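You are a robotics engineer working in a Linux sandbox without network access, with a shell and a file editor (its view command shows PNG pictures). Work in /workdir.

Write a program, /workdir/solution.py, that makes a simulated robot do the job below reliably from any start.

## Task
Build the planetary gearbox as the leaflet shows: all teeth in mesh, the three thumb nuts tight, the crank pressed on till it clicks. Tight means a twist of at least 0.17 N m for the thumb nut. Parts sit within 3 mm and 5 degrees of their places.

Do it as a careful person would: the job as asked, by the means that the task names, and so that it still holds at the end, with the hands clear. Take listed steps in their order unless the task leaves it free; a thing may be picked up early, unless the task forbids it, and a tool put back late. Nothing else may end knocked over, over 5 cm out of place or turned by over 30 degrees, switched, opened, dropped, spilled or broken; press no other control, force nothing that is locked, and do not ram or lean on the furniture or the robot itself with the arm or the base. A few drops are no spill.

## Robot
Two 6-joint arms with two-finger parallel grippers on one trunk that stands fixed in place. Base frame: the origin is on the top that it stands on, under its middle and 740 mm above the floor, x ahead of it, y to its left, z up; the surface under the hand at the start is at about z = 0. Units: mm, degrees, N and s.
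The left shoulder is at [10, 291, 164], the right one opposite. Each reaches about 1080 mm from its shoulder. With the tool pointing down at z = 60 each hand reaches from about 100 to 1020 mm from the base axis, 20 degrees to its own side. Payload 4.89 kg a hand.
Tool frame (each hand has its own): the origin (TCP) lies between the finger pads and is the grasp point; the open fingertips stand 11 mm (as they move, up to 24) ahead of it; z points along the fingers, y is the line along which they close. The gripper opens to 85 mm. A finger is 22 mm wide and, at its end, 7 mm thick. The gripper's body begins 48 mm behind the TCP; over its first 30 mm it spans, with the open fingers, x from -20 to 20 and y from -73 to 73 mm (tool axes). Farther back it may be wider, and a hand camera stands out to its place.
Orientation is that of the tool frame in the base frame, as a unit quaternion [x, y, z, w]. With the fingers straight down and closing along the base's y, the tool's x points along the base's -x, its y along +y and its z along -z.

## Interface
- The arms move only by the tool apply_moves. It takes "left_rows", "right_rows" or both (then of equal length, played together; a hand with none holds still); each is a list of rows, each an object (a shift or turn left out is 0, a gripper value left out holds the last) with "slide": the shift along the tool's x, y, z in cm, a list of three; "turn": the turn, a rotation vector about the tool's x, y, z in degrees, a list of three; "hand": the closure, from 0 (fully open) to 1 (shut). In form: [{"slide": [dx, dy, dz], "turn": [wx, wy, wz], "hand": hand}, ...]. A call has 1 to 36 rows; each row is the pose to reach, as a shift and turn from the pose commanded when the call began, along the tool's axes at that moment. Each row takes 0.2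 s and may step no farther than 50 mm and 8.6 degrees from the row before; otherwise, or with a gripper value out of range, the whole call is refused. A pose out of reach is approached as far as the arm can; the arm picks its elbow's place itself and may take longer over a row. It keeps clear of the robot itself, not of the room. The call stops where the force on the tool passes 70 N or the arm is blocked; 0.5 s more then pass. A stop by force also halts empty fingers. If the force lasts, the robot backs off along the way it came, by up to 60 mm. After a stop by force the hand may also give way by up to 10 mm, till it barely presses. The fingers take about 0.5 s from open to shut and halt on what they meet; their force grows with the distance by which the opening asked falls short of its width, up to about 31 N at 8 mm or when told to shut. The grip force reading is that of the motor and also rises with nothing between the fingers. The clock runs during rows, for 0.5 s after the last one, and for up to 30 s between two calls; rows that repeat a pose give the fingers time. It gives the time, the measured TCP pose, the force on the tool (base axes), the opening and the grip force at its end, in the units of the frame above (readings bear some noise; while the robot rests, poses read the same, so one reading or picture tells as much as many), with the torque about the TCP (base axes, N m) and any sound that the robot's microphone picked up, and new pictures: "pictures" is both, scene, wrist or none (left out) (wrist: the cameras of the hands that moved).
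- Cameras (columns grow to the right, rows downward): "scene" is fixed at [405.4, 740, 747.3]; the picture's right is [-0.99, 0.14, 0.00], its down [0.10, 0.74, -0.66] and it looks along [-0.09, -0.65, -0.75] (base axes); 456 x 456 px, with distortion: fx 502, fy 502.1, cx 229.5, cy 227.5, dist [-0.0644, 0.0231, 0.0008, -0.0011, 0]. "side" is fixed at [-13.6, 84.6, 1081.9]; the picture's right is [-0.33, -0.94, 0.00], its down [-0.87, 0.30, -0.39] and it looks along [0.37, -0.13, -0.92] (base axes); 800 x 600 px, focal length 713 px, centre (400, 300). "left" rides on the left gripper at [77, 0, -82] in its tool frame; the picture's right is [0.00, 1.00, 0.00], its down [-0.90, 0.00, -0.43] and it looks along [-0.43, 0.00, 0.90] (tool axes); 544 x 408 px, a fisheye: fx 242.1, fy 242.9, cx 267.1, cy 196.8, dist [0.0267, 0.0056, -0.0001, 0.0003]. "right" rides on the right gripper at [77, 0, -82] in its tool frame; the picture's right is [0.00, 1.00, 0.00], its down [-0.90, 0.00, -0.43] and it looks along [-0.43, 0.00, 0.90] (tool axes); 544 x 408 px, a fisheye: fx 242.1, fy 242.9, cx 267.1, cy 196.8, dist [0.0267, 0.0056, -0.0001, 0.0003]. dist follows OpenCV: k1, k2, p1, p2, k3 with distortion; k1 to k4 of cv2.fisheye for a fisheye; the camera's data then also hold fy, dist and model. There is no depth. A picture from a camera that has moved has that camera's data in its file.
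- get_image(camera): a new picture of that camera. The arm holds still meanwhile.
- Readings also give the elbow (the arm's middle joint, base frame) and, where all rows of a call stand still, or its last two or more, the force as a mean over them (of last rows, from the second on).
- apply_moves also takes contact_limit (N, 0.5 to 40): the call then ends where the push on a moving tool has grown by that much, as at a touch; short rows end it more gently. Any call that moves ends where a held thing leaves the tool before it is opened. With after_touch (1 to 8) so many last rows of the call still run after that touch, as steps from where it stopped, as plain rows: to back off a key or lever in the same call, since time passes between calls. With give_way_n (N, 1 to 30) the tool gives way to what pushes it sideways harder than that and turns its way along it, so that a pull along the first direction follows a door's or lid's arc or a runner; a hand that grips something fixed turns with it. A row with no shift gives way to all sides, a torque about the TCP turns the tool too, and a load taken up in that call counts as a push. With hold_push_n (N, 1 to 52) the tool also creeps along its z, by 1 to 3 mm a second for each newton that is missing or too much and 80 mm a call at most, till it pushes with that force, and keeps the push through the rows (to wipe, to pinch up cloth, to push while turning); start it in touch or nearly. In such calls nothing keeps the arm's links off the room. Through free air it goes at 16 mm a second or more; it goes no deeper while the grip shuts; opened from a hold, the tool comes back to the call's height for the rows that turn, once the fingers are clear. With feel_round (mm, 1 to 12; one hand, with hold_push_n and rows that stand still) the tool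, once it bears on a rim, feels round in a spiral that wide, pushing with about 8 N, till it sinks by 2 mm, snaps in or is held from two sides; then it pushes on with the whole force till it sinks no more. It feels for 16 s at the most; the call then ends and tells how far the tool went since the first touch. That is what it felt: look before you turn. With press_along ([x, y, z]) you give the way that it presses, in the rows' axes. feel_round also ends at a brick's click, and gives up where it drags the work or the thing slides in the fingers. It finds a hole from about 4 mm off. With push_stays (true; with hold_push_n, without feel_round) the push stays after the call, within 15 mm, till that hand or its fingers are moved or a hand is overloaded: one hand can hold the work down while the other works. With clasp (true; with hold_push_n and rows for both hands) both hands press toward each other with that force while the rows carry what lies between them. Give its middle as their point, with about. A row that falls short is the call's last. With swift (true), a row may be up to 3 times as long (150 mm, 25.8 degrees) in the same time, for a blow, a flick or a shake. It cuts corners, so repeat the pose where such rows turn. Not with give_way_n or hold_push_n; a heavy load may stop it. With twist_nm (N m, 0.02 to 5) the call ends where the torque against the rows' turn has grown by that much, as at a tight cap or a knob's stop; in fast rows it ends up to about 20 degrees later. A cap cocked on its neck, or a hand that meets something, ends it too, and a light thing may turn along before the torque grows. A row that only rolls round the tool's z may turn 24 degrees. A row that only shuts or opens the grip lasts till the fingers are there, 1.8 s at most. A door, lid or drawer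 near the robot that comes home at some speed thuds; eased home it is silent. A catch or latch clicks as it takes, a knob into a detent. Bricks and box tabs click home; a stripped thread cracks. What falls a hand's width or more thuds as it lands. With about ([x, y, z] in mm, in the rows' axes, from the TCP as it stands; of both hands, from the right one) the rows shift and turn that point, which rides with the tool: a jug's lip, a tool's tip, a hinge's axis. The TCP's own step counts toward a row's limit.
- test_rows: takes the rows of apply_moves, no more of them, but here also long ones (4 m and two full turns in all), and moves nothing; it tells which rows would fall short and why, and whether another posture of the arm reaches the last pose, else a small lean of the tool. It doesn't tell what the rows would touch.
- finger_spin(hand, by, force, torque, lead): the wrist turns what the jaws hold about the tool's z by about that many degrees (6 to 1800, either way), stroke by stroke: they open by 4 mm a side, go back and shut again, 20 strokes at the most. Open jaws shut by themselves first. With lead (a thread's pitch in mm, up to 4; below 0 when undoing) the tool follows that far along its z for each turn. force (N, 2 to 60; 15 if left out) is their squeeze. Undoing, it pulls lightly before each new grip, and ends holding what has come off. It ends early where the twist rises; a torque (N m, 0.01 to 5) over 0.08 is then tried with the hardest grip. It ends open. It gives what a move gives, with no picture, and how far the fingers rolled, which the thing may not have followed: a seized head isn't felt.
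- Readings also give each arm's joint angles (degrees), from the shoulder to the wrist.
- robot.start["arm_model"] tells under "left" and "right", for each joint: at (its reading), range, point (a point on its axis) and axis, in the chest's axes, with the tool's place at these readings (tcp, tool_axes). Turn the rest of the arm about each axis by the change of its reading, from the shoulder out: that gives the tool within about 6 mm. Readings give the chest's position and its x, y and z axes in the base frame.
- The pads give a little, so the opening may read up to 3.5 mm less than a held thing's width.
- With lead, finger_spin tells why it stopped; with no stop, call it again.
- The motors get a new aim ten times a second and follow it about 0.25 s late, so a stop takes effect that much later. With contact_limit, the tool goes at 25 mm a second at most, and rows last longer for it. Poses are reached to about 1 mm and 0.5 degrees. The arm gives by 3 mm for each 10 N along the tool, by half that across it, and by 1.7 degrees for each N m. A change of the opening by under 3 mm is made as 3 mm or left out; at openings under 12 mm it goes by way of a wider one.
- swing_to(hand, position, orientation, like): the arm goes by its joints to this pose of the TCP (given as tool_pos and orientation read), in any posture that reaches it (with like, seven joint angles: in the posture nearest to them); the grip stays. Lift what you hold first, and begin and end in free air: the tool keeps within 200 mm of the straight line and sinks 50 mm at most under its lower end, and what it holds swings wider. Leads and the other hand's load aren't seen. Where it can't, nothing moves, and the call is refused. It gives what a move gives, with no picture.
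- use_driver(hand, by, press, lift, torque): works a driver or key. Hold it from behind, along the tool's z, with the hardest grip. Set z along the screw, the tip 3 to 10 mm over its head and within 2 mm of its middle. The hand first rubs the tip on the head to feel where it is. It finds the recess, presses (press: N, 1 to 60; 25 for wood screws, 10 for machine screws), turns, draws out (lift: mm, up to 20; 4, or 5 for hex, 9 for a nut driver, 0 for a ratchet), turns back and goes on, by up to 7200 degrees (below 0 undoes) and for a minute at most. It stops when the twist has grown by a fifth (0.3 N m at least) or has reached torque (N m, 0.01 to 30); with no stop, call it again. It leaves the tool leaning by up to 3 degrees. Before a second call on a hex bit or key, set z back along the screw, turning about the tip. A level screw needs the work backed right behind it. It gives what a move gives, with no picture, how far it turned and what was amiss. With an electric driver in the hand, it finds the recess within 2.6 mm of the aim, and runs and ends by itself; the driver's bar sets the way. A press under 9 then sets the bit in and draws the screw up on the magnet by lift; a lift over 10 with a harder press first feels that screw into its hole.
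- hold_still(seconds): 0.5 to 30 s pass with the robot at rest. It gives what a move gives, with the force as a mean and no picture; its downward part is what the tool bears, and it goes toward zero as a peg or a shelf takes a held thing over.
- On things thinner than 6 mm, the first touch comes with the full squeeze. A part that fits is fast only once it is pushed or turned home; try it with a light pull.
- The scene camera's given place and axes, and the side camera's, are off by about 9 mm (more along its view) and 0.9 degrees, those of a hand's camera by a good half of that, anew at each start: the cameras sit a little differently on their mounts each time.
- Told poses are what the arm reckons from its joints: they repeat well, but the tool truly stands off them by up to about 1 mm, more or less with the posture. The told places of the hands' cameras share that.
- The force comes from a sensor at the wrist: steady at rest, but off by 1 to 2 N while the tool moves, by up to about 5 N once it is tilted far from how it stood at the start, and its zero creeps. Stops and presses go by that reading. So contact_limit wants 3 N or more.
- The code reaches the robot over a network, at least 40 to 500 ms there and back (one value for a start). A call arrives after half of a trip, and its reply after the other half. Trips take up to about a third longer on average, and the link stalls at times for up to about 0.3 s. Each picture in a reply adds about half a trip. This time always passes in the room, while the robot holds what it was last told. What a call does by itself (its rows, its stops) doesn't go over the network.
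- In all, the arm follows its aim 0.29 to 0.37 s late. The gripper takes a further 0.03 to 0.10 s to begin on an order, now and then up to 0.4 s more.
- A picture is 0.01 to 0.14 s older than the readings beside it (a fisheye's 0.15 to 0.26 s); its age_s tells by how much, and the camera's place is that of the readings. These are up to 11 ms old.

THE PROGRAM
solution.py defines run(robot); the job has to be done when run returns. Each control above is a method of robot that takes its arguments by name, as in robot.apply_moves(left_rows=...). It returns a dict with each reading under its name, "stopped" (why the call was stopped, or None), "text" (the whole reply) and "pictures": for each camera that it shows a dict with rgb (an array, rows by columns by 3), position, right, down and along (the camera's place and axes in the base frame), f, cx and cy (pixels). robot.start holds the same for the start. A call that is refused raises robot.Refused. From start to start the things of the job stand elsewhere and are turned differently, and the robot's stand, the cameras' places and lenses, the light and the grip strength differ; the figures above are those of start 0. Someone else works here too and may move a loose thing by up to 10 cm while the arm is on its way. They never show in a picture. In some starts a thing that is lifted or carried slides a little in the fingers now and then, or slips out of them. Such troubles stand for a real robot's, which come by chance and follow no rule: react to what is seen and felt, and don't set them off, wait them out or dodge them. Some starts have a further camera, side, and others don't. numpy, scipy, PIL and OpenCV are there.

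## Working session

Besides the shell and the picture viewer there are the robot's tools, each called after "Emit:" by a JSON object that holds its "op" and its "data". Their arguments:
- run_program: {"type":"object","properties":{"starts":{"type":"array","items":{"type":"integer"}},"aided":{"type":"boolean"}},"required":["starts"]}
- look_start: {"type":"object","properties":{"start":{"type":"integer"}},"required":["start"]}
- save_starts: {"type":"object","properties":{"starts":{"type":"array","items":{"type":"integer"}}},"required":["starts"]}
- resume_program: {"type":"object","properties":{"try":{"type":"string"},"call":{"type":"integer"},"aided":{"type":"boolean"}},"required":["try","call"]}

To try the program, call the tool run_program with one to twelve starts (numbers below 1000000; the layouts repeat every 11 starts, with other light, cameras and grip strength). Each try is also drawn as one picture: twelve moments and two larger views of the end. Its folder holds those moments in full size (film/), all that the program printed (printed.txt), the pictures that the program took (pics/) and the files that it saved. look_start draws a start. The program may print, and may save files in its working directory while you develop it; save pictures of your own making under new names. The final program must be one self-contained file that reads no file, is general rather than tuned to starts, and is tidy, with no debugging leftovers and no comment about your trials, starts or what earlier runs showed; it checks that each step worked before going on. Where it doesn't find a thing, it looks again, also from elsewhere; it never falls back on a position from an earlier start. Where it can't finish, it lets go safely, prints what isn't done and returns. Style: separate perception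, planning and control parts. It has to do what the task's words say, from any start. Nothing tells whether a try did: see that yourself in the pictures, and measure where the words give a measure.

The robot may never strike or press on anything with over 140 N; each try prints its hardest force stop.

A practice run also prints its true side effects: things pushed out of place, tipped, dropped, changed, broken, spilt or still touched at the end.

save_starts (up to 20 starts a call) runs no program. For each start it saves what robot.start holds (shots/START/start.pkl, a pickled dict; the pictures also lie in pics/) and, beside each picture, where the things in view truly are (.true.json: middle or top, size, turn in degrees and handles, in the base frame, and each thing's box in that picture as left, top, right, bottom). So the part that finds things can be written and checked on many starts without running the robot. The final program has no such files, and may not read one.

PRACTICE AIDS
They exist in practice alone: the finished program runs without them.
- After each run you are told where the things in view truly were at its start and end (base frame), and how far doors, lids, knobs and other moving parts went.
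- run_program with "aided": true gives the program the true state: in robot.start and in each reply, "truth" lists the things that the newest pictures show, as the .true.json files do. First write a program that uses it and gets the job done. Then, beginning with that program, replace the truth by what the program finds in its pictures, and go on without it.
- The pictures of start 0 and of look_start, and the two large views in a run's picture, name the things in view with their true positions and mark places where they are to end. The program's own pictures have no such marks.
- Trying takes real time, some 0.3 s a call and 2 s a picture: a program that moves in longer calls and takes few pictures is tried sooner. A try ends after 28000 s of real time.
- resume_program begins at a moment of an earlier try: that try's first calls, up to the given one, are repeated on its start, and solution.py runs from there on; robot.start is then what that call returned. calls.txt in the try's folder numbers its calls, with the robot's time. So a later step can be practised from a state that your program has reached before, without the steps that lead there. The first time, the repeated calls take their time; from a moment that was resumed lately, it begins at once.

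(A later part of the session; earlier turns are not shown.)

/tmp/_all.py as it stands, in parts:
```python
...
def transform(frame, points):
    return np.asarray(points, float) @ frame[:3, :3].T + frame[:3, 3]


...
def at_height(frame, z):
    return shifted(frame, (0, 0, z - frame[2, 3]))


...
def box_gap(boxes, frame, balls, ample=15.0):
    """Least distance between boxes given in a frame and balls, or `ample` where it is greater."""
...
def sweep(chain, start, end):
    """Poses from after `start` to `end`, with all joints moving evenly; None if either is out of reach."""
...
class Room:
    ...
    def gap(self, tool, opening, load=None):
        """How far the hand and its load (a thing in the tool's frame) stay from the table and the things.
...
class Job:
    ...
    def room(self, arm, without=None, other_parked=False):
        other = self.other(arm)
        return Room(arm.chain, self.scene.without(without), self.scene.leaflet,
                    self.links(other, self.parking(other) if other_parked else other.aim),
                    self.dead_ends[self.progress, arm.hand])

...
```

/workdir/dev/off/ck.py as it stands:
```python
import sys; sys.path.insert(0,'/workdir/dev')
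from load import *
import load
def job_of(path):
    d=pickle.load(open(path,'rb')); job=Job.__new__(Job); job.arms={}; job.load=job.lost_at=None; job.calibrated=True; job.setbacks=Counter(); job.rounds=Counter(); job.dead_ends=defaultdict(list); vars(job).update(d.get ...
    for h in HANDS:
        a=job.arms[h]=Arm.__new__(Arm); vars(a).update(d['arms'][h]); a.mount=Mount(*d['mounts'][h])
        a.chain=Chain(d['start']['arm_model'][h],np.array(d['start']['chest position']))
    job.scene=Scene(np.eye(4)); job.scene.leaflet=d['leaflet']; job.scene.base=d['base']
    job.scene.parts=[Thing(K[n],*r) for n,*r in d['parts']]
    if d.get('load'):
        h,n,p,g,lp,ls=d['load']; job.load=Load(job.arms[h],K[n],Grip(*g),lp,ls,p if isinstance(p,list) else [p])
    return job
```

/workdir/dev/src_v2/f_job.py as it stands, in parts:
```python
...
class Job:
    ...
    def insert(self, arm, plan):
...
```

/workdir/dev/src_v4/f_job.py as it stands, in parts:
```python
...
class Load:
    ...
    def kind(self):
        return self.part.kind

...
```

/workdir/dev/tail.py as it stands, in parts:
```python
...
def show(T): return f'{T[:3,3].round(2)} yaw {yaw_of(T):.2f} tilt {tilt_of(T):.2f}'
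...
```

Emit:
{"op": "run_program", "data": {"starts": [164,165,169,171,174,175,176,177,178,179,180]}}

```text
start 164: the program ran to its end; ended at 1612 s after 628 calls; force stops 0; side effects: none; picture: runs/028_start164/film.png
truly, at the start (base frame, mm): gearbox base middle [245.0, -60.0, 29.0], turned 0.0 degrees; ring gear middle [181.0, 174.0, 10.0], turned 74.0 degrees; planet carrier middle [502.0, 414.0, 14.0], turned 119.0 degrees; planet gear middle [403.0, -90.0, 12.0], turned 169.0 degrees; planet gear middle [419.0, 136.0, 12.0], turned -122.0 degrees; planet gear middle [395.0, 330.0, 12.0], turned 26.0 degrees; sun gear middle [318.0, 319.0, 26.0], turned 125.0 degrees; spacer middle [404.0, 2.0, 8.0], turned -87.0 degrees; spacer middle [193.0, -356.0, 8.0], turned 127.0 degrees; spacer middle [281.0, -255.0, 8.0], turned -144.0 degrees; bearing bridge middle [421.0, -250.0, 7.0], turned -99.0 degrees; thumb nut middle [498.0, -130.0, 7.0], turned -134.0 degrees; thumb nut middle [244.0, -346.0, 7.0], turned 9.0 degrees; thumb nut middle [419.0, -366.0, 7.0], turned -13.0 degrees; crank middle [97.0, -283.0, 10.0], turned -48.0 degrees; gearbox leaflet middle [634.0, -30.0, 133.0], turned -90.0 degrees
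truly, at the end (base frame, mm): gearbox base middle [239.0, -60.0, 29.0], turned -7.0 degrees; ring gear middle [233.0, -63.0, 20.0], turned 113.0 degrees; planet carrier middle [247.0, -56.0, 24.0], turned 113.0 degrees; planet gear middle [272.0, -46.0, 30.0], turned 173.0 degrees; planet gear middle [211.0, -39.0, 30.0], turned -125.0 degrees; planet gear middle [235.0, -96.0, 30.0], turned 25.0 degrees; sun gear middle [239.0, -60.0, 44.0], turned 156.0 degrees; spacer middle [294.0, -101.0, 37.0], turned -95.0 degrees; spacer middle [247.0, 8.0, 37.0], turned 123.0 degrees; spacer middle [175.0, -87.0, 37.0], turned -152.0 degrees; bearing bridge middle [253.0, -71.0, 52.0], turned -126.0 degrees; thumb nut middle [294.0, -101.0, 56.0], turned -155.0 degrees; thumb nut middle [175.0, -87.0, 56.0], turned -114.0 degrees; thumb nut middle [247.0, 9.0, 56.0], turned -53.0 degrees; crank middle [232.0, -75.0, 78.0], turned -114.0 degrees
Setback: the thumb nut does not sit in the fingers as it should.
Setback: the thumb nut has slid in the fingers.
The gearbox is built.
calls 628 real 1720 cpu 273

start 165: the program ran to its end; ended at 1461 s after 570 calls; force stops 0; side effects: none; picture: runs/028_start165/film.png
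truly, at the start (base frame, mm): gearbox base middle [270.0, -40.0, 29.0], turned -129.0 degrees; ring gear middle [228.0, 211.0, 10.0], turned -87.0 degrees; planet carrier middle [278.0, 391.0, 14.0], turned 121.0 degrees; planet gear middle [364.0, 120.0, 12.0], turned 125.0 degrees; planet gear middle [458.0, -52.0, 12.0], turned 120.0 degrees; planet gear middle [425.0, 222.0, 12.0], turned -76.0 degrees; sun gear middle [483.0, 331.0, 26.0], turned 122.0 degrees; spacer middle [277.0, -308.0, 8.0], turned -152.0 degrees; spacer middle [439.0, -453.0, 8.0], turned -97.0 degrees; spacer middle [230.0, -285.0, 8.0], turned -114.0 degrees; bearing bridge middle [374.0, -323.0, 7.0], turned 96.0 degrees; thumb nut middle [457.0, 53.0, 7.0], turned 112.0 degrees; thumb nut middle [235.0, -406.0, 7.0], turned 118.0 degrees; thumb nut middle [453.0, -155.0, 7.0], turned -26.0 degrees; crank middle [197.0, -214.0, 10.0], turned -153.0 degrees; gearbox leaflet middle [624.0, -52.0, 133.0], turned -86.0 degrees
truly, at the end (base frame, mm): gearbox base middle [266.0, -42.0, 29.0], turned -131.0 degrees; ring gear middle [271.0, -46.0, 20.0], turned -132.0 degrees; planet carrier middle [275.0, -39.0, 24.0], turned 107.0 degrees; planet gear middle [301.0, -32.0, 30.0], turned 142.0 degrees; planet gear middle [258.0, -77.0, 30.0], turned 114.0 degrees; planet gear middle [240.0, -17.0, 30.0], turned -67.0 degrees; sun gear middle [266.0, -42.0, 44.0], turned 114.0 degrees; spacer middle [200.0, -64.0, 37.0], turned -128.0 degrees; spacer middle [279.0, 26.0, 37.0], turned -102.0 degrees; spacer middle [318.0, -87.0, 37.0], turned -89.0 degrees; bearing bridge middle [249.0, -47.0, 52.0], turned 108.0 degrees; thumb nut middle [279.0, 26.0, 56.0], turned 80.0 degrees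; thumb nut middle [200.0, -64.0, 56.0], turned -150.0 degrees; thumb nut middle [317.0, -88.0, 56.0], turned -21.0 degrees; crank middle [250.0, -49.0, 78.0], turned -156.0 degrees
The gearbox is built.
calls 570 real 1647 cpu 255

start 169: the program ran to its end; ended at 1709 s after 608 calls; force stops 0; side effects: none; picture: runs/028_start169/film.png
truly, at the start (base frame, mm): gearbox base middle [207.0, -31.0, 29.0], turned 177.0 degrees; ring gear middle [94.0, 180.0, 10.0], turned -42.0 degrees; planet carrier middle [182.0, 520.0, 14.0], turned -103.0 degrees; planet gear middle [375.0, -86.0, 12.0], turned 158.0 degrees; planet gear middle [385.0, 118.0, 12.0], turned -60.0 degrees; planet gear middle [490.0, 498.0, 12.0], turned -35.0 degrees; sun gear middle [200.0, 382.0, 26.0], turned -93.0 degrees; spacer middle [400.0, -28.0, 8.0], turned -3.0 degrees; spacer middle [421.0, -190.0, 8.0], turned -180.0 degrees; spacer middle [366.0, -253.0, 8.0], turned -128.0 degrees; bearing bridge middle [343.0, -357.0, 7.0], turned -92.0 degrees; thumb nut middle [216.0, -334.0, 7.0], turned 98.0 degrees; thumb nut middle [302.0, -154.0, 7.0], turned 158.0 degrees; thumb nut middle [195.0, -268.0, 7.0], turned -162.0 degrees; crank middle [294.0, -237.0, 10.0], turned -93.0 degrees; gearbox leaflet middle [571.0, 73.0, 133.0], turned -93.0 degrees
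truly, at the end (base frame, mm): gearbox base middle [205.0, -30.0, 29.0], turned 176.0 degrees; ring gear middle [211.0, -27.0, 20.0], turned -63.0 degrees; planet carrier middle [197.0, -34.0, 24.0], turned -63.0 degrees; planet gear middle [235.0, -50.0, 30.0], turned 147.0 degrees; planet gear middle [207.0, 6.0, 30.0], turned -64.0 degrees; planet gear middle [174.0, -46.0, 30.0], turned -34.0 degrees; sun gear middle [205.0, -30.0, 44.0], turned -108.0 degrees; spacer middle [267.0, 0.0, 37.0], turned 1.0 degrees; spacer middle [201.0, -99.0, 37.0], turned 179.0 degrees; spacer middle [148.0, 8.0, 37.0], turned -129.0 degrees; bearing bridge middle [221.0, -23.0, 52.0], turned -64.0 degrees; thumb nut middle [148.0, 8.0, 56.0], turned -24.0 degrees; thumb nut middle [200.0, -99.0, 56.0], turned -175.0 degrees; thumb nut middle [267.0, 0.0, 56.0], turned -100.0 degrees; crank middle [200.0, -46.0, 78.0], turned -107.0 degrees
The gearbox is built.
calls 608 real 1833 cpu 269

start 171: the program ran to its end; ended at 247 s after 137 calls; force stops 0; side effects: none; picture: runs/028_start171/film.png
truly, at the start (base frame, mm): gearbox base middle [276.0, 0.0, 29.0], turned -79.0 degrees; ring gear middle [329.0, 190.0, 10.0], turned -91.0 degrees; planet carrier middle [543.0, 327.0, 14.0], turned -92.0 degrees; planet gear middle [447.0, 141.0, 12.0], turned 99.0 degrees; planet gear middle [490.0, 408.0, 12.0], turned 177.0 degrees; planet gear middle [206.0, 167.0, 12.0], turned 3.0 degrees; sun gear middle [139.0, 118.0, 26.0], turned 171.0 degrees; spacer middle [429.0, -234.0, 8.0], turned -4.0 degrees; spacer middle [244.0, -127.0, 8.0], turned 141.0 degrees; spacer middle [120.0, -139.0, 8.0], turned -7.0 degrees; bearing bridge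 middle [381.0, -357.0, 7.0], turned -72.0 degrees; thumb nut middle [313.0, -169.0, 7.0], turned -113.0 degrees; thumb nut middle [449.0, -45.0, 7.0], turned -118.0 degrees; thumb nut middle [401.0, -140.0, 7.0], turned 125.0 degrees; crank middle [245.0, -285.0, 10.0], turned -121.0 degrees; gearbox leaflet middle [616.0, 10.0, 133.0], turned -83.0 degrees
truly, at the end (base frame, mm): gearbox base middle [276.0, 0.0, 29.0], turned -79.0 degrees; ring gear middle [282.0, 1.0, 20.0], turned -78.0 degrees; planet carrier middle [537.0, 263.0, 14.0], turned -92.0 degrees; planet gear middle [447.0, 141.0, 12.0], turned 99.0 degrees; planet gear middle [490.0, 408.0, 12.0], turned 177.0 degrees; planet gear middle [206.0, 167.0, 12.0], turned 3.0 degrees; sun gear middle [139.0, 118.0, 26.0], turned 171.0 degrees; spacer middle [429.0, -234.0, 8.0], turned -4.0 degrees; spacer middle [244.0, -127.0, 8.0], turned 141.0 degrees; spacer middle [120.0, -139.0, 8.0], turned -7.0 degrees; bearing bridge middle [381.0, -357.0, 7.0], turned -72.0 degrees; thumb nut middle [313.0, -169.0, 7.0], turned -113.0 degrees; thumb nut middle [449.0, -45.0, 7.0], turned -118.0 degrees; thumb nut middle [401.0, -140.0, 7.0], turned 125.0 degrees; crank middle [245.0, -285.0, 10.0], turned -121.0 degrees
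Setback: a part slipped out of the left hand.
Setback: the left arm has no clear path.
Setback: the left arm has no clear path.
Setback: the left arm has no clear path.
Setback: the left arm has no clear path.
Setback: the left arm has no clear path.
Setback: the left arm has no clear path.
Setback: the left arm has no clear path.
Setback: the left arm has no clear path.
Not done: mount a planet carrier, mount a planet gear, mount a planet gear, mount a planet gear, mount a sun gear, mount a spacer, mount a spacer, mount a spacer, mount a bearing bridge, mount a thumb nut, mount a thumb nut, mount a thumb nut, mount a crank
calls 137 real 284 cpu 49

start 174: the program ran to its end; ended at 1832 s after 659 calls; force stops 0; side effects: none; picture: runs/028_start174/film.png
truly, at the start (base frame, mm): gearbox base middle [278.0, -46.0, 29.0], turned 165.0 degrees; ring gear middle [375.0, 218.0, 10.0], turned 84.0 degrees; planet carrier middle [72.0, 113.0, 14.0], turned -92.0 degrees; planet gear middle [560.0, 214.0, 12.0], turned 147.0 degrees; planet gear middle [452.0, 43.0, 12.0], turned -157.0 degrees; planet gear middle [468.0, 431.0, 12.0], turned 29.0 degrees; sun gear middle [213.0, 246.0, 26.0], turned -85.0 degrees; spacer middle [105.0, -118.0, 8.0], turned 13.0 degrees; spacer middle [226.0, -338.0, 8.0], turned 45.0 degrees; spacer middle [453.0, -147.0, 8.0], turned 0.0 degrees; bearing bridge middle [434.0, -409.0, 7.0], turned 178.0 degrees; thumb nut middle [177.0, -406.0, 7.0], turned -92.0 degrees; thumb nut middle [272.0, -190.0, 7.0], turned 95.0 degrees; thumb nut middle [220.0, -215.0, 7.0], turned -77.0 degrees; crank middle [306.0, -298.0, 10.0], turned -62.0 degrees; gearbox leaflet middle [611.0, -48.0, 133.0], turned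 -95.0 degrees
truly, at the end (base frame, mm): gearbox base middle [280.0, -49.0, 29.0], turned 161.0 degrees; ring gear middle [275.0, -44.0, 20.0], turned 41.0 degrees; planet carrier middle [271.0, -51.0, 24.0], turned -79.0 degrees; planet gear middle [304.0, -76.0, 30.0], turned 161.0 degrees; planet gear middle [292.0, -15.0, 30.0], turned -168.0 degrees; planet gear middle [245.0, -56.0, 30.0], turned 12.0 degrees; sun gear middle [280.0, -49.0, 44.0], turned -95.0 degrees; spacer middle [258.0, -114.0, 37.0], turned 8.0 degrees; spacer middle [235.0, 3.0, 37.0], turned 40.0 degrees; spacer middle [348.0, -36.0, 37.0], turned -7.0 degrees; bearing bridge middle [275.0, -66.0, 52.0], turned 161.0 degrees; thumb nut middle [235.0, 3.0, 56.0], turned -73.0 degrees; thumb nut middle [258.0, -114.0, 56.0], turned 154.0 degrees; thumb nut middle [348.0, -36.0, 56.0], turned -103.0 degrees; crank middle [297.0, -51.0, 78.0], turned -5.0 degrees
Setback: the thumb nut is not where it was.
Setback: the crank is not where it was.
The gearbox is built.
calls 659 real 1856 cpu 315

start 175: the program ran to its end; ended at 1571 s after 557 calls; force stops 0; side effects: none; picture: runs/028_start175/film.png
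truly, at the start (base frame, mm): gearbox base middle [245.0, -60.0, 29.0], turned 0.0 degrees; ring gear middle [181.0, 174.0, 10.0], turned 74.0 degrees; planet carrier middle [502.0, 414.0, 14.0], turned 119.0 degrees; planet gear middle [403.0, -90.0, 12.0], turned 169.0 degrees; planet gear middle [419.0, 136.0, 12.0], turned -122.0 degrees; planet gear middle [395.0, 330.0, 12.0], turned 26.0 degrees; sun gear middle [318.0, 319.0, 26.0], turned 125.0 degrees; spacer middle [404.0, 2.0, 8.0], turned -87.0 degrees; spacer middle [193.0, -356.0, 8.0], turned 127.0 degrees; spacer middle [281.0, -255.0, 8.0], turned -144.0 degrees; bearing bridge middle [421.0, -250.0, 7.0], turned -99.0 degrees; thumb nut middle [498.0, -130.0, 7.0], turned -134.0 degrees; thumb nut middle [244.0, -346.0, 7.0], turned 9.0 degrees; thumb nut middle [419.0, -366.0, 7.0], turned -13.0 degrees; crank middle [97.0, -283.0, 10.0], turned -48.0 degrees; gearbox leaflet middle [634.0, -30.0, 133.0], turned -90.0 degrees
truly, at the end (base frame, mm): gearbox base middle [241.0, -57.0, 29.0], turned -5.0 degrees; ring gear middle [235.0, -60.0, 20.0], turned 115.0 degrees; planet carrier middle [250.0, -53.0, 24.0], turned 115.0 degrees; planet gear middle [274.0, -42.0, 30.0], turned 176.0 degrees; planet gear middle [212.0, -37.0, 30.0], turned -123.0 degrees; planet gear middle [239.0, -93.0, 30.0], turned 26.0 degrees; sun gear middle [242.0, -57.0, 44.0], turned 129.0 degrees; spacer middle [299.0, -96.0, 37.0], turned -94.0 degrees; spacer middle [247.0, 11.0, 37.0], turned 119.0 degrees; spacer middle [179.0, -86.0, 37.0], turned -152.0 degrees; bearing bridge middle [255.0, -68.0, 52.0], turned -125.0 degrees; thumb nut middle [298.0, -97.0, 56.0], turned -105.0 degrees; thumb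 nut middle [179.0, -86.0, 56.0], turned 103.0 degrees; thumb nut middle [247.0, 12.0, 56.0], turned -52.0 degrees; crank middle [228.0, -68.0, 78.0], turned -142.0 degrees
The gearbox is built.
calls 557 real 1644 cpu 247

start 176: the program ran to its end; ended at 1573 s after 659 calls; force stops 0; side effects: none; picture: runs/028_start176/film.png
truly, at the start (base frame, mm): gearbox base middle [270.0, -40.0, 29.0], turned -129.0 degrees; ring gear middle [228.0, 211.0, 10.0], turned -87.0 degrees; planet carrier middle [278.0, 391.0, 14.0], turned 121.0 degrees; planet gear middle [364.0, 120.0, 12.0], turned 125.0 degrees; planet gear middle [458.0, -52.0, 12.0], turned 120.0 degrees; planet gear middle [425.0, 222.0, 12.0], turned -76.0 degrees; sun gear middle [483.0, 331.0, 26.0], turned 122.0 degrees; spacer middle [277.0, -308.0, 8.0], turned -152.0 degrees; spacer middle [439.0, -453.0, 8.0], turned -97.0 degrees; spacer middle [230.0, -285.0, 8.0], turned -114.0 degrees; bearing bridge middle [374.0, -323.0, 7.0], turned 96.0 degrees; thumb nut middle [457.0, 53.0, 7.0], turned 112.0 degrees; thumb nut middle [235.0, -406.0, 7.0], turned 118.0 degrees; thumb nut middle [453.0, -155.0, 7.0], turned -26.0 degrees; crank middle [197.0, -214.0, 10.0], turned -153.0 degrees; gearbox leaflet middle [624.0, -52.0, 133.0], turned -86.0 degrees
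truly, at the end (base frame, mm): gearbox base middle [270.0, -41.0, 29.0], turned -130.0 degrees; ring gear middle [271.0, -34.0, 20.0], turned -11.0 degrees; planet carrier middle [279.0, -38.0, 24.0], turned 109.0 degrees; planet gear middle [304.0, -29.0, 30.0], turned 111.0 degrees; planet gear middle [263.0, -76.0, 30.0], turned 112.0 degrees; planet gear middle [243.0, -17.0, 30.0], turned -69.0 degrees; sun gear middle [270.0, -41.0, 44.0], turned 121.0 degrees; spacer middle [205.0, -64.0, 37.0], turned -127.0 degrees; spacer middle [282.0, 27.0, 37.0], turned -101.0 degrees; spacer middle [322.0, -85.0, 37.0], turned -87.0 degrees; bearing bridge middle [254.0, -47.0, 52.0], turned 109.0 degrees; thumb nut middle [282.0, 27.0, 56.0], turned 87.0 degrees; thumb nut middle [205.0, -64.0, 56.0], turned -150.0 degrees; thumb nut middle [322.0, -86.0, 56.0], turned -13.0 degrees; crank middle [255.0, -49.0, 78.0], turned -149.0 degrees
Setback: the ring gear is not where it was.
Setback: a part slipped out of the right hand.
The gearbox is built.
calls 659 real 1703 cpu 279

start 177: the program ran to its end; ended at 1456 s after 559 calls; force stops 0; side effects: none; picture: runs/028_start177/film.png
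truly, at the start (base frame, mm): gearbox base middle [297.0, 93.0, 29.0], turned -81.0 degrees; ring gear middle [318.0, 296.0, 10.0], turned -87.0 degrees; planet carrier middle [259.0, 439.0, 14.0], turned -177.0 degrees; planet gear middle [443.0, 202.0, 12.0], turned -74.0 degrees; planet gear middle [397.0, 573.0, 12.0], turned -151.0 degrees; planet gear middle [474.0, 449.0, 12.0], turned -26.0 degrees; sun gear middle [97.0, 139.0, 26.0], turned -119.0 degrees; spacer middle [168.0, 9.0, 8.0], turned -35.0 degrees; spacer middle [193.0, -33.0, 8.0], turned -40.0 degrees; spacer middle [205.0, -280.0, 8.0], turned -159.0 degrees; bearing bridge middle [395.0, -122.0, 7.0], turned 23.0 degrees; thumb nut middle [241.0, -171.0, 7.0], turned 52.0 degrees; thumb nut middle [349.0, -310.0, 7.0], turned -73.0 degrees; thumb nut middle [464.0, 138.0, 7.0], turned -150.0 degrees; crank middle [380.0, -391.0, 10.0], turned 157.0 degrees; gearbox leaflet middle [634.0, 70.0, 133.0], turned -90.0 degrees
truly, at the end (base frame, mm): gearbox base middle [296.0, 97.0, 29.0], turned -84.0 degrees; ring gear middle [303.0, 97.0, 20.0], turned -85.0 degrees; planet carrier middle [300.0, 105.0, 24.0], turned 155.0 degrees; planet gear middle [311.0, 129.0, 30.0], turned -85.0 degrees; planet gear middle [260.0, 94.0, 30.0], turned -142.0 degrees; planet gear middle [316.0, 67.0, 30.0], turned -23.0 degrees; sun gear middle [296.0, 97.0, 44.0], turned -133.0 degrees; spacer middle [267.0, 33.0, 37.0], turned -40.0 degrees; spacer middle [256.0, 153.0, 37.0], turned -45.0 degrees; spacer middle [365.0, 103.0, 37.0], turned -169.0 degrees; bearing bridge middle [287.0, 111.0, 52.0], turned 36.0 degrees; thumb nut middle [267.0, 34.0, 56.0], turned 80.0 degrees; thumb nut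 middle [256.0, 153.0, 56.0], turned 42.0 degrees; thumb nut middle [364.0, 103.0, 56.0], turned 173.0 degrees; crank middle [308.0, 109.0, 78.0], turned 47.0 degrees
Setback: the spacer is not where it was.
The gearbox is built.
calls 559 real 1612 cpu 230

start 178: the program ran to its end; ended at 1546 s after 545 calls; force stops 0; side effects: none; picture: runs/028_start178/film.png
truly, at the start (base frame, mm): gearbox base middle [286.0, 29.0, 29.0], turned 96.0 degrees; ring gear middle [229.0, 219.0, 10.0], turned 94.0 degrees; planet carrier middle [395.0, 258.0, 14.0], turned 64.0 degrees; planet gear middle [239.0, 347.0, 12.0], turned -83.0 degrees; planet gear middle [382.0, -108.0, 12.0], turned -96.0 degrees; planet gear middle [87.0, 159.0, 12.0], turned 147.0 degrees; sun gear middle [360.0, 459.0, 26.0], turned -45.0 degrees; spacer middle [334.0, -128.0, 8.0], turned 94.0 degrees; spacer middle [432.0, 37.0, 8.0], turned 136.0 degrees; spacer middle [228.0, -397.0, 8.0], turned -13.0 degrees; bearing bridge middle [306.0, -238.0, 7.0], turned 89.0 degrees; thumb nut middle [123.0, -194.0, 7.0], turned -144.0 degrees; thumb nut middle [441.0, 136.0, 7.0], turned -61.0 degrees; thumb nut middle [152.0, 16.0, 7.0], turned -47.0 degrees; crank middle [452.0, -340.0, 10.0], turned -29.0 degrees; gearbox leaflet middle [594.0, -2.0, 133.0], turned -90.0 degrees
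truly, at the end (base frame, mm): gearbox base middle [281.0, 32.0, 29.0], turned 90.0 degrees; ring gear middle [275.0, 32.0, 20.0], turned 90.0 degrees; planet carrier middle [291.0, 32.0, 24.0], turned 88.0 degrees; planet gear middle [318.0, 32.0, 30.0], turned -89.0 degrees; planet gear middle [263.0, 2.0, 30.0], turned -88.0 degrees; planet gear middle [264.0, 64.0, 30.0], turned 152.0 degrees; sun gear middle [281.0, 33.0, 44.0], turned -49.0 degrees; spacer middle [212.0, 33.0, 37.0], turned 87.0 degrees; spacer middle [316.0, -28.0, 37.0], turned 131.0 degrees; spacer middle [316.0, 92.0, 37.0], turned 8.0 degrees; bearing bridge middle [265.0, 32.0, 52.0], turned 90.0 degrees; thumb nut middle [316.0, -27.0, 56.0], turned -84.0 degrees; thumb nut middle [316.0, 92.0, 56.0], turned -95.0 degrees; thumb nut middle [212.0, 32.0, 56.0], turned 48.0 degrees; crank middle [293.0, 20.0, 78.0], turned -47.0 degrees
The gearbox is built.
calls 545 real 1606 cpu 225

start 179: the program ran to its end; ended at 1959 s after 778 calls; force stops 0; side effects: none; picture: runs/028_start179/film.png
truly, at the start (base frame, mm): gearbox base middle [315.0, -33.0, 29.0], turned -89.0 degrees; ring gear middle [137.0, 168.0, 10.0], turned 164.0 degrees; planet carrier middle [222.0, 475.0, 14.0], turned 86.0 degrees; planet gear middle [406.0, 149.0, 12.0], turned 2.0 degrees; planet gear middle [451.0, 79.0, 12.0], turned 80.0 degrees; planet gear middle [322.0, 253.0, 12.0], turned 174.0 degrees; sun gear middle [245.0, 322.0, 26.0], turned -156.0 degrees; spacer middle [473.0, -400.0, 8.0], turned -125.0 degrees; spacer middle [187.0, -13.0, 8.0], turned 15.0 degrees; spacer middle [464.0, -102.0, 8.0], turned -171.0 degrees; bearing bridge middle [380.0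, -289.0, 7.0], turned -4.0 degrees; thumb nut middle [237.0, -280.0, 7.0], turned -30.0 degrees; thumb nut middle [104.0, -214.0, 7.0], turned -133.0 degrees; thumb nut middle [176.0, -157.0, 7.0], turned 162.0 degrees; crank middle [259.0, -421.0, 10.0], turned 150.0 degrees; gearbox leaflet middle [614.0, -36.0, 133.0], turned -90.0 degrees
truly, at the end (base frame, mm): gearbox base middle [313.0, -34.0, 29.0], turned -92.0 degrees; ring gear middle [310.0, -40.0, 20.0], turned 148.0 degrees; planet carrier middle [318.0, -42.0, 24.0], turned 28.0 degrees; planet gear middle [278.0, -33.0, 30.0], turned -4.0 degrees; planet gear middle [332.0, -4.0, 30.0], turned 86.0 degrees; planet gear middle [331.0, -66.0, 30.0], turned 178.0 degrees; sun gear middle [313.0, -34.0, 44.0], turned -163.0 degrees; spacer middle [277.0, -93.0, 37.0], turned -126.0 degrees; spacer middle [281.0, 27.0, 37.0], turned 11.0 degrees; spacer middle [382.0, -37.0, 37.0], turned -175.0 degrees; bearing bridge middle [305.0, -19.0, 52.0], turned 27.0 degrees; thumb nut middle [382.0, -37.0, 56.0], turned 22.0 degrees; thumb nut middle [281.0, 27.0, 56.0], turned -84.0 degrees; thumb nut middle [276.0, -93.0, 56.0], turned -170.0 degrees; crank middle [330.0, -29.0, 78.0], turned 17.0 degrees
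Setback: a part slipped out of the left hand.
Setback: a part slipped out of the right hand.
Setback: a part slipped out of the right hand.
Setback: a part slipped out of the right hand.
The gearbox is built.
calls 778 real 2077 cpu 446

start 180: the program ran to its end; ended at 1670 s after 670 calls; force stops 0; side effects: none; picture: runs/028_start180/film.png
truly, at the start (base frame, mm): gearbox base middle [207.0, -31.0, 29.0], turned 177.0 degrees; ring gear middle [94.0, 180.0, 10.0], turned -42.0 degrees; planet carrier middle [182.0, 520.0, 14.0], turned -103.0 degrees; planet gear middle [375.0, -86.0, 12.0], turned 158.0 degrees; planet gear middle [385.0, 118.0, 12.0], turned -60.0 degrees; planet gear middle [490.0, 498.0, 12.0], turned -35.0 degrees; sun gear middle [200.0, 382.0, 26.0], turned -93.0 degrees; spacer middle [400.0, -28.0, 8.0], turned -3.0 degrees; spacer middle [421.0, -190.0, 8.0], turned -180.0 degrees; spacer middle [366.0, -253.0, 8.0], turned -128.0 degrees; bearing bridge middle [343.0, -357.0, 7.0], turned -92.0 degrees; thumb nut middle [216.0, -334.0, 7.0], turned 98.0 degrees; thumb nut middle [302.0, -154.0, 7.0], turned 158.0 degrees; thumb nut middle [195.0, -268.0, 7.0], turned -162.0 degrees; crank middle [294.0, -237.0, 10.0], turned -93.0 degrees; gearbox leaflet middle [571.0, 73.0, 133.0], turned -93.0 degrees
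truly, at the end (base frame, mm): gearbox base middle [204.0, -33.0, 29.0], turned 172.0 degrees; ring gear middle [211.0, -30.0, 20.0], turned -67.0 degrees; planet carrier middle [196.0, -36.0, 24.0], turned -66.0 degrees; planet gear middle [233.0, -54.0, 30.0], turned 140.0 degrees; planet gear middle [209.0, 3.0, 30.0], turned -71.0 degrees; planet gear middle [172.0, -47.0, 30.0], turned -41.0 degrees; sun gear middle [205.0, -33.0, 44.0], turned -78.0 degrees; spacer middle [268.0, -7.0, 37.0], turned -7.0 degrees; spacer middle [195.0, -102.0, 37.0], turned 179.0 degrees; spacer middle [150.0, 9.0, 37.0], turned -130.0 degrees; bearing bridge middle [221.0, -26.0, 52.0], turned -68.0 degrees; thumb nut middle [150.0, 9.0, 56.0], turned -11.0 degrees; thumb nut middle [195.0, -102.0, 56.0], turned -151.0 degrees; thumb nut middle [268.0, -7.0, 56.0], turned -108.0 degrees; crank middle [188.0, -37.0, 78.0], turned -168.0 degrees
Setback: the sun gear has slid in the fingers.
Setback: the bearing bridge has slid in the fingers.
The gearbox is built.
calls 670 real 1801 cpu 285
```

```bash
cd /workdir; tail -n 60 runs/028_start171/trace.txt | cut -c1-260
```

```text
99 get_image {'camera': 'left'}  
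   # gripped 19.9 20.0 seen [ 0.13 -0.08 -0.05] [-0.06  0.04 -0.19] 0.91 201 apart 0.15
100 apply_moves {'left_rows': 6} t=165.4 p=[566.2, 299.7, 70.7] F=[0.4, 0.1, -0.2] M=[-0.02, 0.08, -0.02] w=19.9 g=39.4  
101 test_rows {'left_rows': 22}  every row is in reach
102 apply_moves {'left_rows': 24} t=168.0 p=[533.5, 198.1, 250.0] F=[0.1, 0.5, 0.6] M=[-0.08, 0.04, 0.02] w=0.0 g=31.8 STOP stopped in row 9 (left hand): the held thing left the tool; the commanded pose is now the measured one heard: thud
   # SETBACK a part slipped out of the left hand checkpoint 102 
103 apply_moves {'left_rows': 1} t=169.1 p=[533.6, 198.2, 250.2] F=[-0.2, 0.4, 0.6] M=[-0.06, 0.0, 0.01] w=26.9 g=0.0  
   # ===== (1, 0) planet carrier checkpoint 103
104 test_rows {'left_rows': 4}  every row is in reach
105 apply_moves {'left_rows': 6} t=171.1 p=[516.1, 224.5, 176.1] F=[0.2, 0.4, 0.4] M=[-0.06, 0.05, 0.01] w=26.9 g=0.1  
106 get_image {'camera': 'left'}  
107 test_rows {'left_rows': 9}  every row is in reach
108 apply_moves {'left_rows': 11} t=174.3 p=[467.1, 221.3, 156.1] F=[0.5, 0.1, 0.4] M=[0.0, 0.09, 0.01] w=26.9 g=0.0  
109 get_image {'camera': 'left'}  
110 test_rows {'left_rows': 13}  every row is in reach
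111 apply_moves {'left_rows': 15} t=178.4 p=[516.1, 273.5, 155.9] F=[-0.1, -0.4, 0.1] M=[0.04, -0.01, 0.01] w=26.9 g=0.0  
112 get_image {'camera': 'left'}  
   # new planet carrier [545.8  262.01   0.  ] yaw 28.13 tilt 0.00 0.9 1
   # ===== (1, 0) planet carrier checkpoint 112
113 test_rows {'left_rows': 10}  every row is in reach
114 apply_moves {'left_rows': 12} t=183.7 p=[452.9, 205.0, 102.7] F=[0.6, -0.1, 0.8] M=[0.01, 0.08, 0.02] w=26.9 g=0.0  
115 get_image {'camera': 'left'}  
116 test_rows {'left_rows': 23}  every row is in reach
117 apply_moves {'left_rows': 25} t=189.9 p=[517.5, 261.0, 124.1] F=[0.2, -0.2, 0.5] M=[0.03, 0.05, 0.0] w=26.9 g=0.1  
118 get_image {'camera': 'left'}  
119 test_rows {'left_rows': 13}  every row is in reach
120 apply_moves {'left_rows': 15} t=194.1 p=[545.0, 290.9, 124.3] F=[0.2, -0.3, 0.3] M=[0.01, 0.03, 0.0] w=26.9 g=0.0  
121 get_image {'camera': 'left'}  
   # candidates [(1, [546.0, 262.0, 7.0], 0, 5533, 0.85), (1, [546.0, 262.0, 7.0], 0, 5533, 0.84), (1, [546.0, 262.0, 7.0], 0, 5532, 0.84), (1, [547.0, 263.0, 7.0], 0, 5168, 0.0)]
   # examined planet carrier [545.82 261.95   6.78] ('[545.86 262.46   0.  ] yaw 28.35 tilt 0.00', 0.85, 597)
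   # ===== (1, 0) planet carrier checkpoint 121
   # plan planet carrier left False part [545.86 262.46   0.  ] yaw 28.35 tilt 0.00 pick yaw -77 tilt 5 goal [399.97 280.07   0.  ] yaw 28.35 tilt 0.00 tilt 5
122 test_rows {'left_rows': 16}  every row is in reach
123 apply_moves {'left_rows': 18} t=207.3 p=[484.9, 247.8, 89.0] F=[0.4, 0.7, 0.0] M=[-0.08, 0.08, 0.01] w=26.9 g=0.1  
124 get_image {'camera': 'left'}  
   # top fit [545.96 262.77   0.  ] yaw 28.10 tilt 0.00 0.95 304
   # plan planet carrier left False part [545.96 262.77   0.  ] yaw 28.10 tilt 0.00 pick yaw -77 tilt 5 goal [399.97 280.07   0.  ] yaw 28.10 tilt 0.00 tilt 5
125 test_rows {'left_rows': 19}  every row is in reach
126 apply_moves {'left_rows': 21} t=218.6 p=[509.6, 265.9, 82.3] F=[-0.2, 0.2, 0.4] M=[-0.03, -0.02, 0.01] w=22.1 g=0.0  
127 get_image {'camera': 'left'}  
   # both fit [545.91 262.67   0.45] yaw 28.15 tilt 0.00 0.95 533 close 0.96 230
128 apply_moves {'left_rows': 12, 'contact_limit': 6.0} t=222.1 p=[509.6, 265.0, 37.6] F=[-0.2, 0.4, 0.4] M=[-0.07, -0.01, 0.01] w=22.1 g=0.0  
129 apply_moves {'left_rows': 1} t=223.1 p=[509.6, 265.0, 37.8] F=[0.0, 0.2, 0.8] M=[-0.03, 0.02, 0.01] w=10.1 g=39.9  
130 get_image {'camera': 'left'}  
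   # gripped 10.1 10.0 seen [-0.58 -0.2  -0.17] [ 0.26 -0.18  0.54] 0.97 155 apart 0.62
131 apply_moves {'left_rows': 6} t=225.3 p=[509.5, 265.1, 83.2] F=[0.4, -0.1, -0.1] M=[0.01, 0.09, -0.01] w=10.1 g=39.6  
   # SETBACK the left arm has no clear path checkpoint 131 
132 apply_moves {'left_rows': 6} t=227.5 p=[509.3, 265.2, 119.4] F=[-0.1, 0.3, 0.3] M=[-0.03, 0.01, -0.02] w=10.1 g=40.1  
   # SETBACK the left arm has no clear path checkpoint 132 
   # SETBACK the left arm has no clear path checkpoint 132 
   # SETBACK the left arm has no clear path checkpoint 132 
   # SETBACK the left arm has no clear path checkpoint 132 
   # SETBACK the left arm has no clear path checkpoint 132 
   # SETBACK the left arm has no clear path checkpoint 132 
   # SETBACK the left arm has no clear path checkpoint 132 
133 apply_moves {'left_rows': 29, 'contact_limit': 4.0} t=239.7 p=[510.0, 265.4, 37.7] F=[0.2, 0.1, 1.5] M=[-0.02, 0.02, 0.01] w=10.1 g=39.3 STOP stopped in row 29 (left hand): the force on the tool changed by as much as was asked; the commanded pose now lies 
134 apply_moves {'left_rows': 1} t=240.8 p=[509.9, 265.4, 37.7] F=[-0.1, 0.0, 0.6] M=[-0.01, 0.02, 0.01] w=21.6 g=0.1  
135 apply_moves {'left_rows': 9} t=243.3 p=[509.5, 265.2, 110.2] F=[0.1, 0.1, 0.0] M=[-0.03, 0.03, -0.02] w=21.6 g=0.0  
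136 test_rows {'left_rows': 12}  every row is in reach
137 apply_moves {'left_rows': 14} t=246.9 p=[479.6, 519.3, 330.4] F=[0.4, -0.2, 0.0] M=[0.04, 0.06, -0.01] w=21.6 g=0.1  
```

View /workdir/runs/028_start171/film.png

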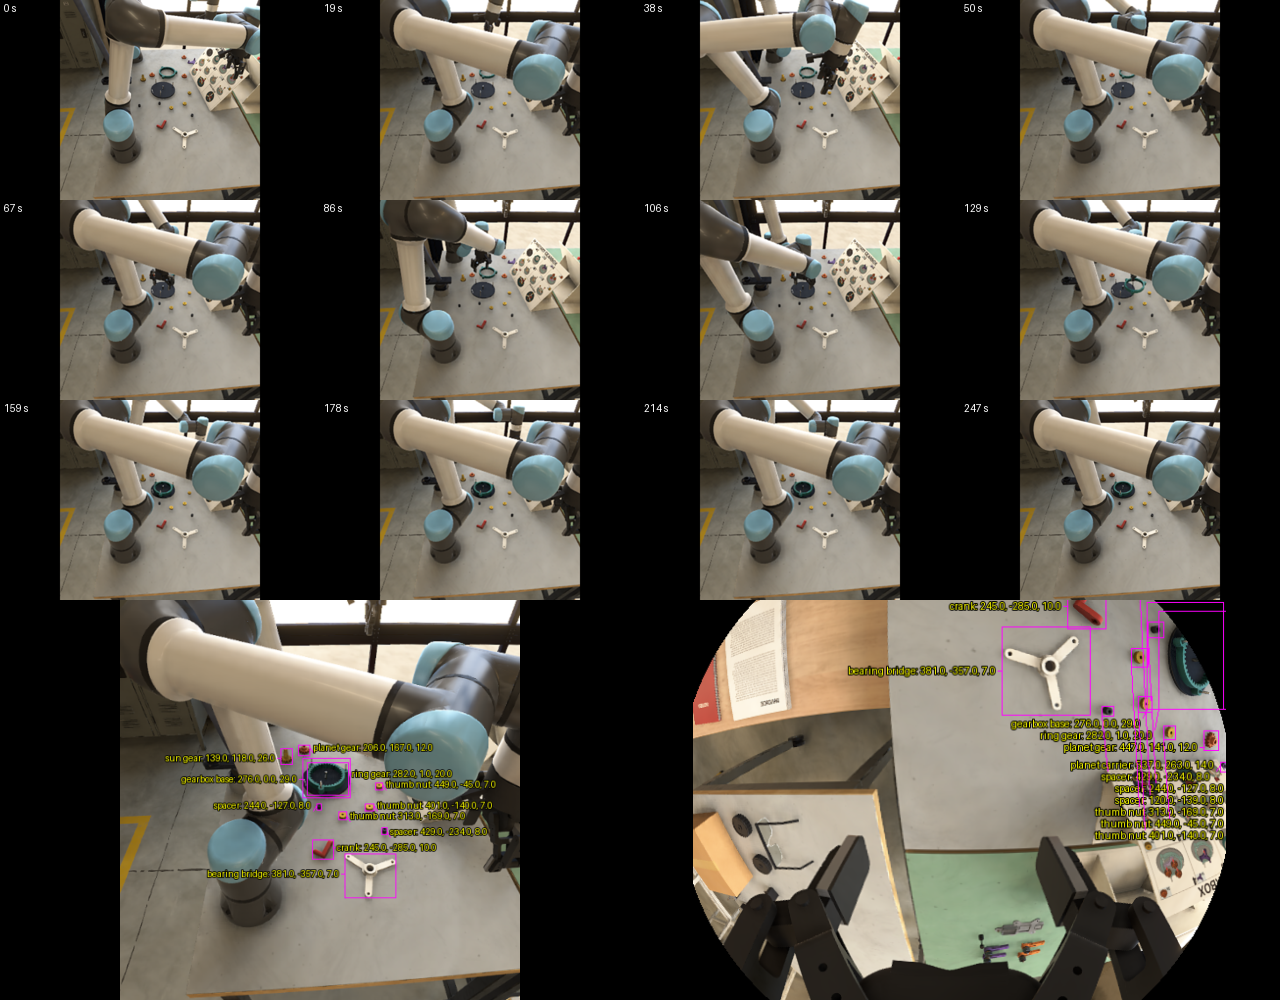

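```bash
cd /workdir; cat > /tmp/d.py <<'E'
import sys; sys.path.insert(0,'/workdir/dev/off')
from ck import *
job=job_of('/workdir/runs/028_start171/ck131.pkl'); L=job.load; arm=L.arm; room=job.room(arm); op=arm.opening
goal=job.dead_ends[job.progress,'left'][0]
print(show(arm.aim),show(goal)); lf=job.scene.leaflet; print(lf[:,:3].min(0),lf[:,:3].max(0))
print('start',room.gap(arm.aim,op,L),room.gap(arm.aim,op),'goal',room.gap(goal,op,L))
box=np.array([(L.kind.solid.low,L.kind.solid.high)])
for h in (60,90,112,140,180,250,330):
    a,b=(at_height(t,max(h,t[2,3])) for t in (arm.aim,goal)); sw=sweep(arm.chain,a,b)
    print(h,round(room.gap(a,op,L),1),round(room.gap(a,op),1),round(box_gap(box,a@L.pose,lf),1),round((cdist(transform(a,L.points),lf[:,:3])-11).min(),1),np.array([room.gap(t,op,L) for t in sw]).round())
E
python /tmp/d.py
```

```text
[509.53 265.36  82.91] yaw 103.11 tilt 174.96 [363.7  282.52  82.77] yaw 103.02 tilt 174.86
[ 494.41 -208.43    0.  ] [737.15 231.96 265.  ]
start -11.757245236617734 15.0 goal 15.0
60 -11.8 15.0 -11.8 20.4 [-7. 11. 15. 15. 15.]
90 -14.4 15.0 -14.4 16.9 [-4. 13. 15. 15. 15.]
112 -17.9 15.0 -17.9 9.2 [-1. 15. 15. 15. 15.]
140 -13.3 15.0 -13.3 0.0 [ 4. 15. 15. 15. 15.]
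180 -6.7 15.0 -6.7 -5.2 [12. 15. 15. 15. 15.]
250 5.2 15.0 5.2 16.0 [15. 15. 15. 15. 15.]
330 15.0 15.0 15.0 50.5 [15. 15. 15. 15. 15.]
```

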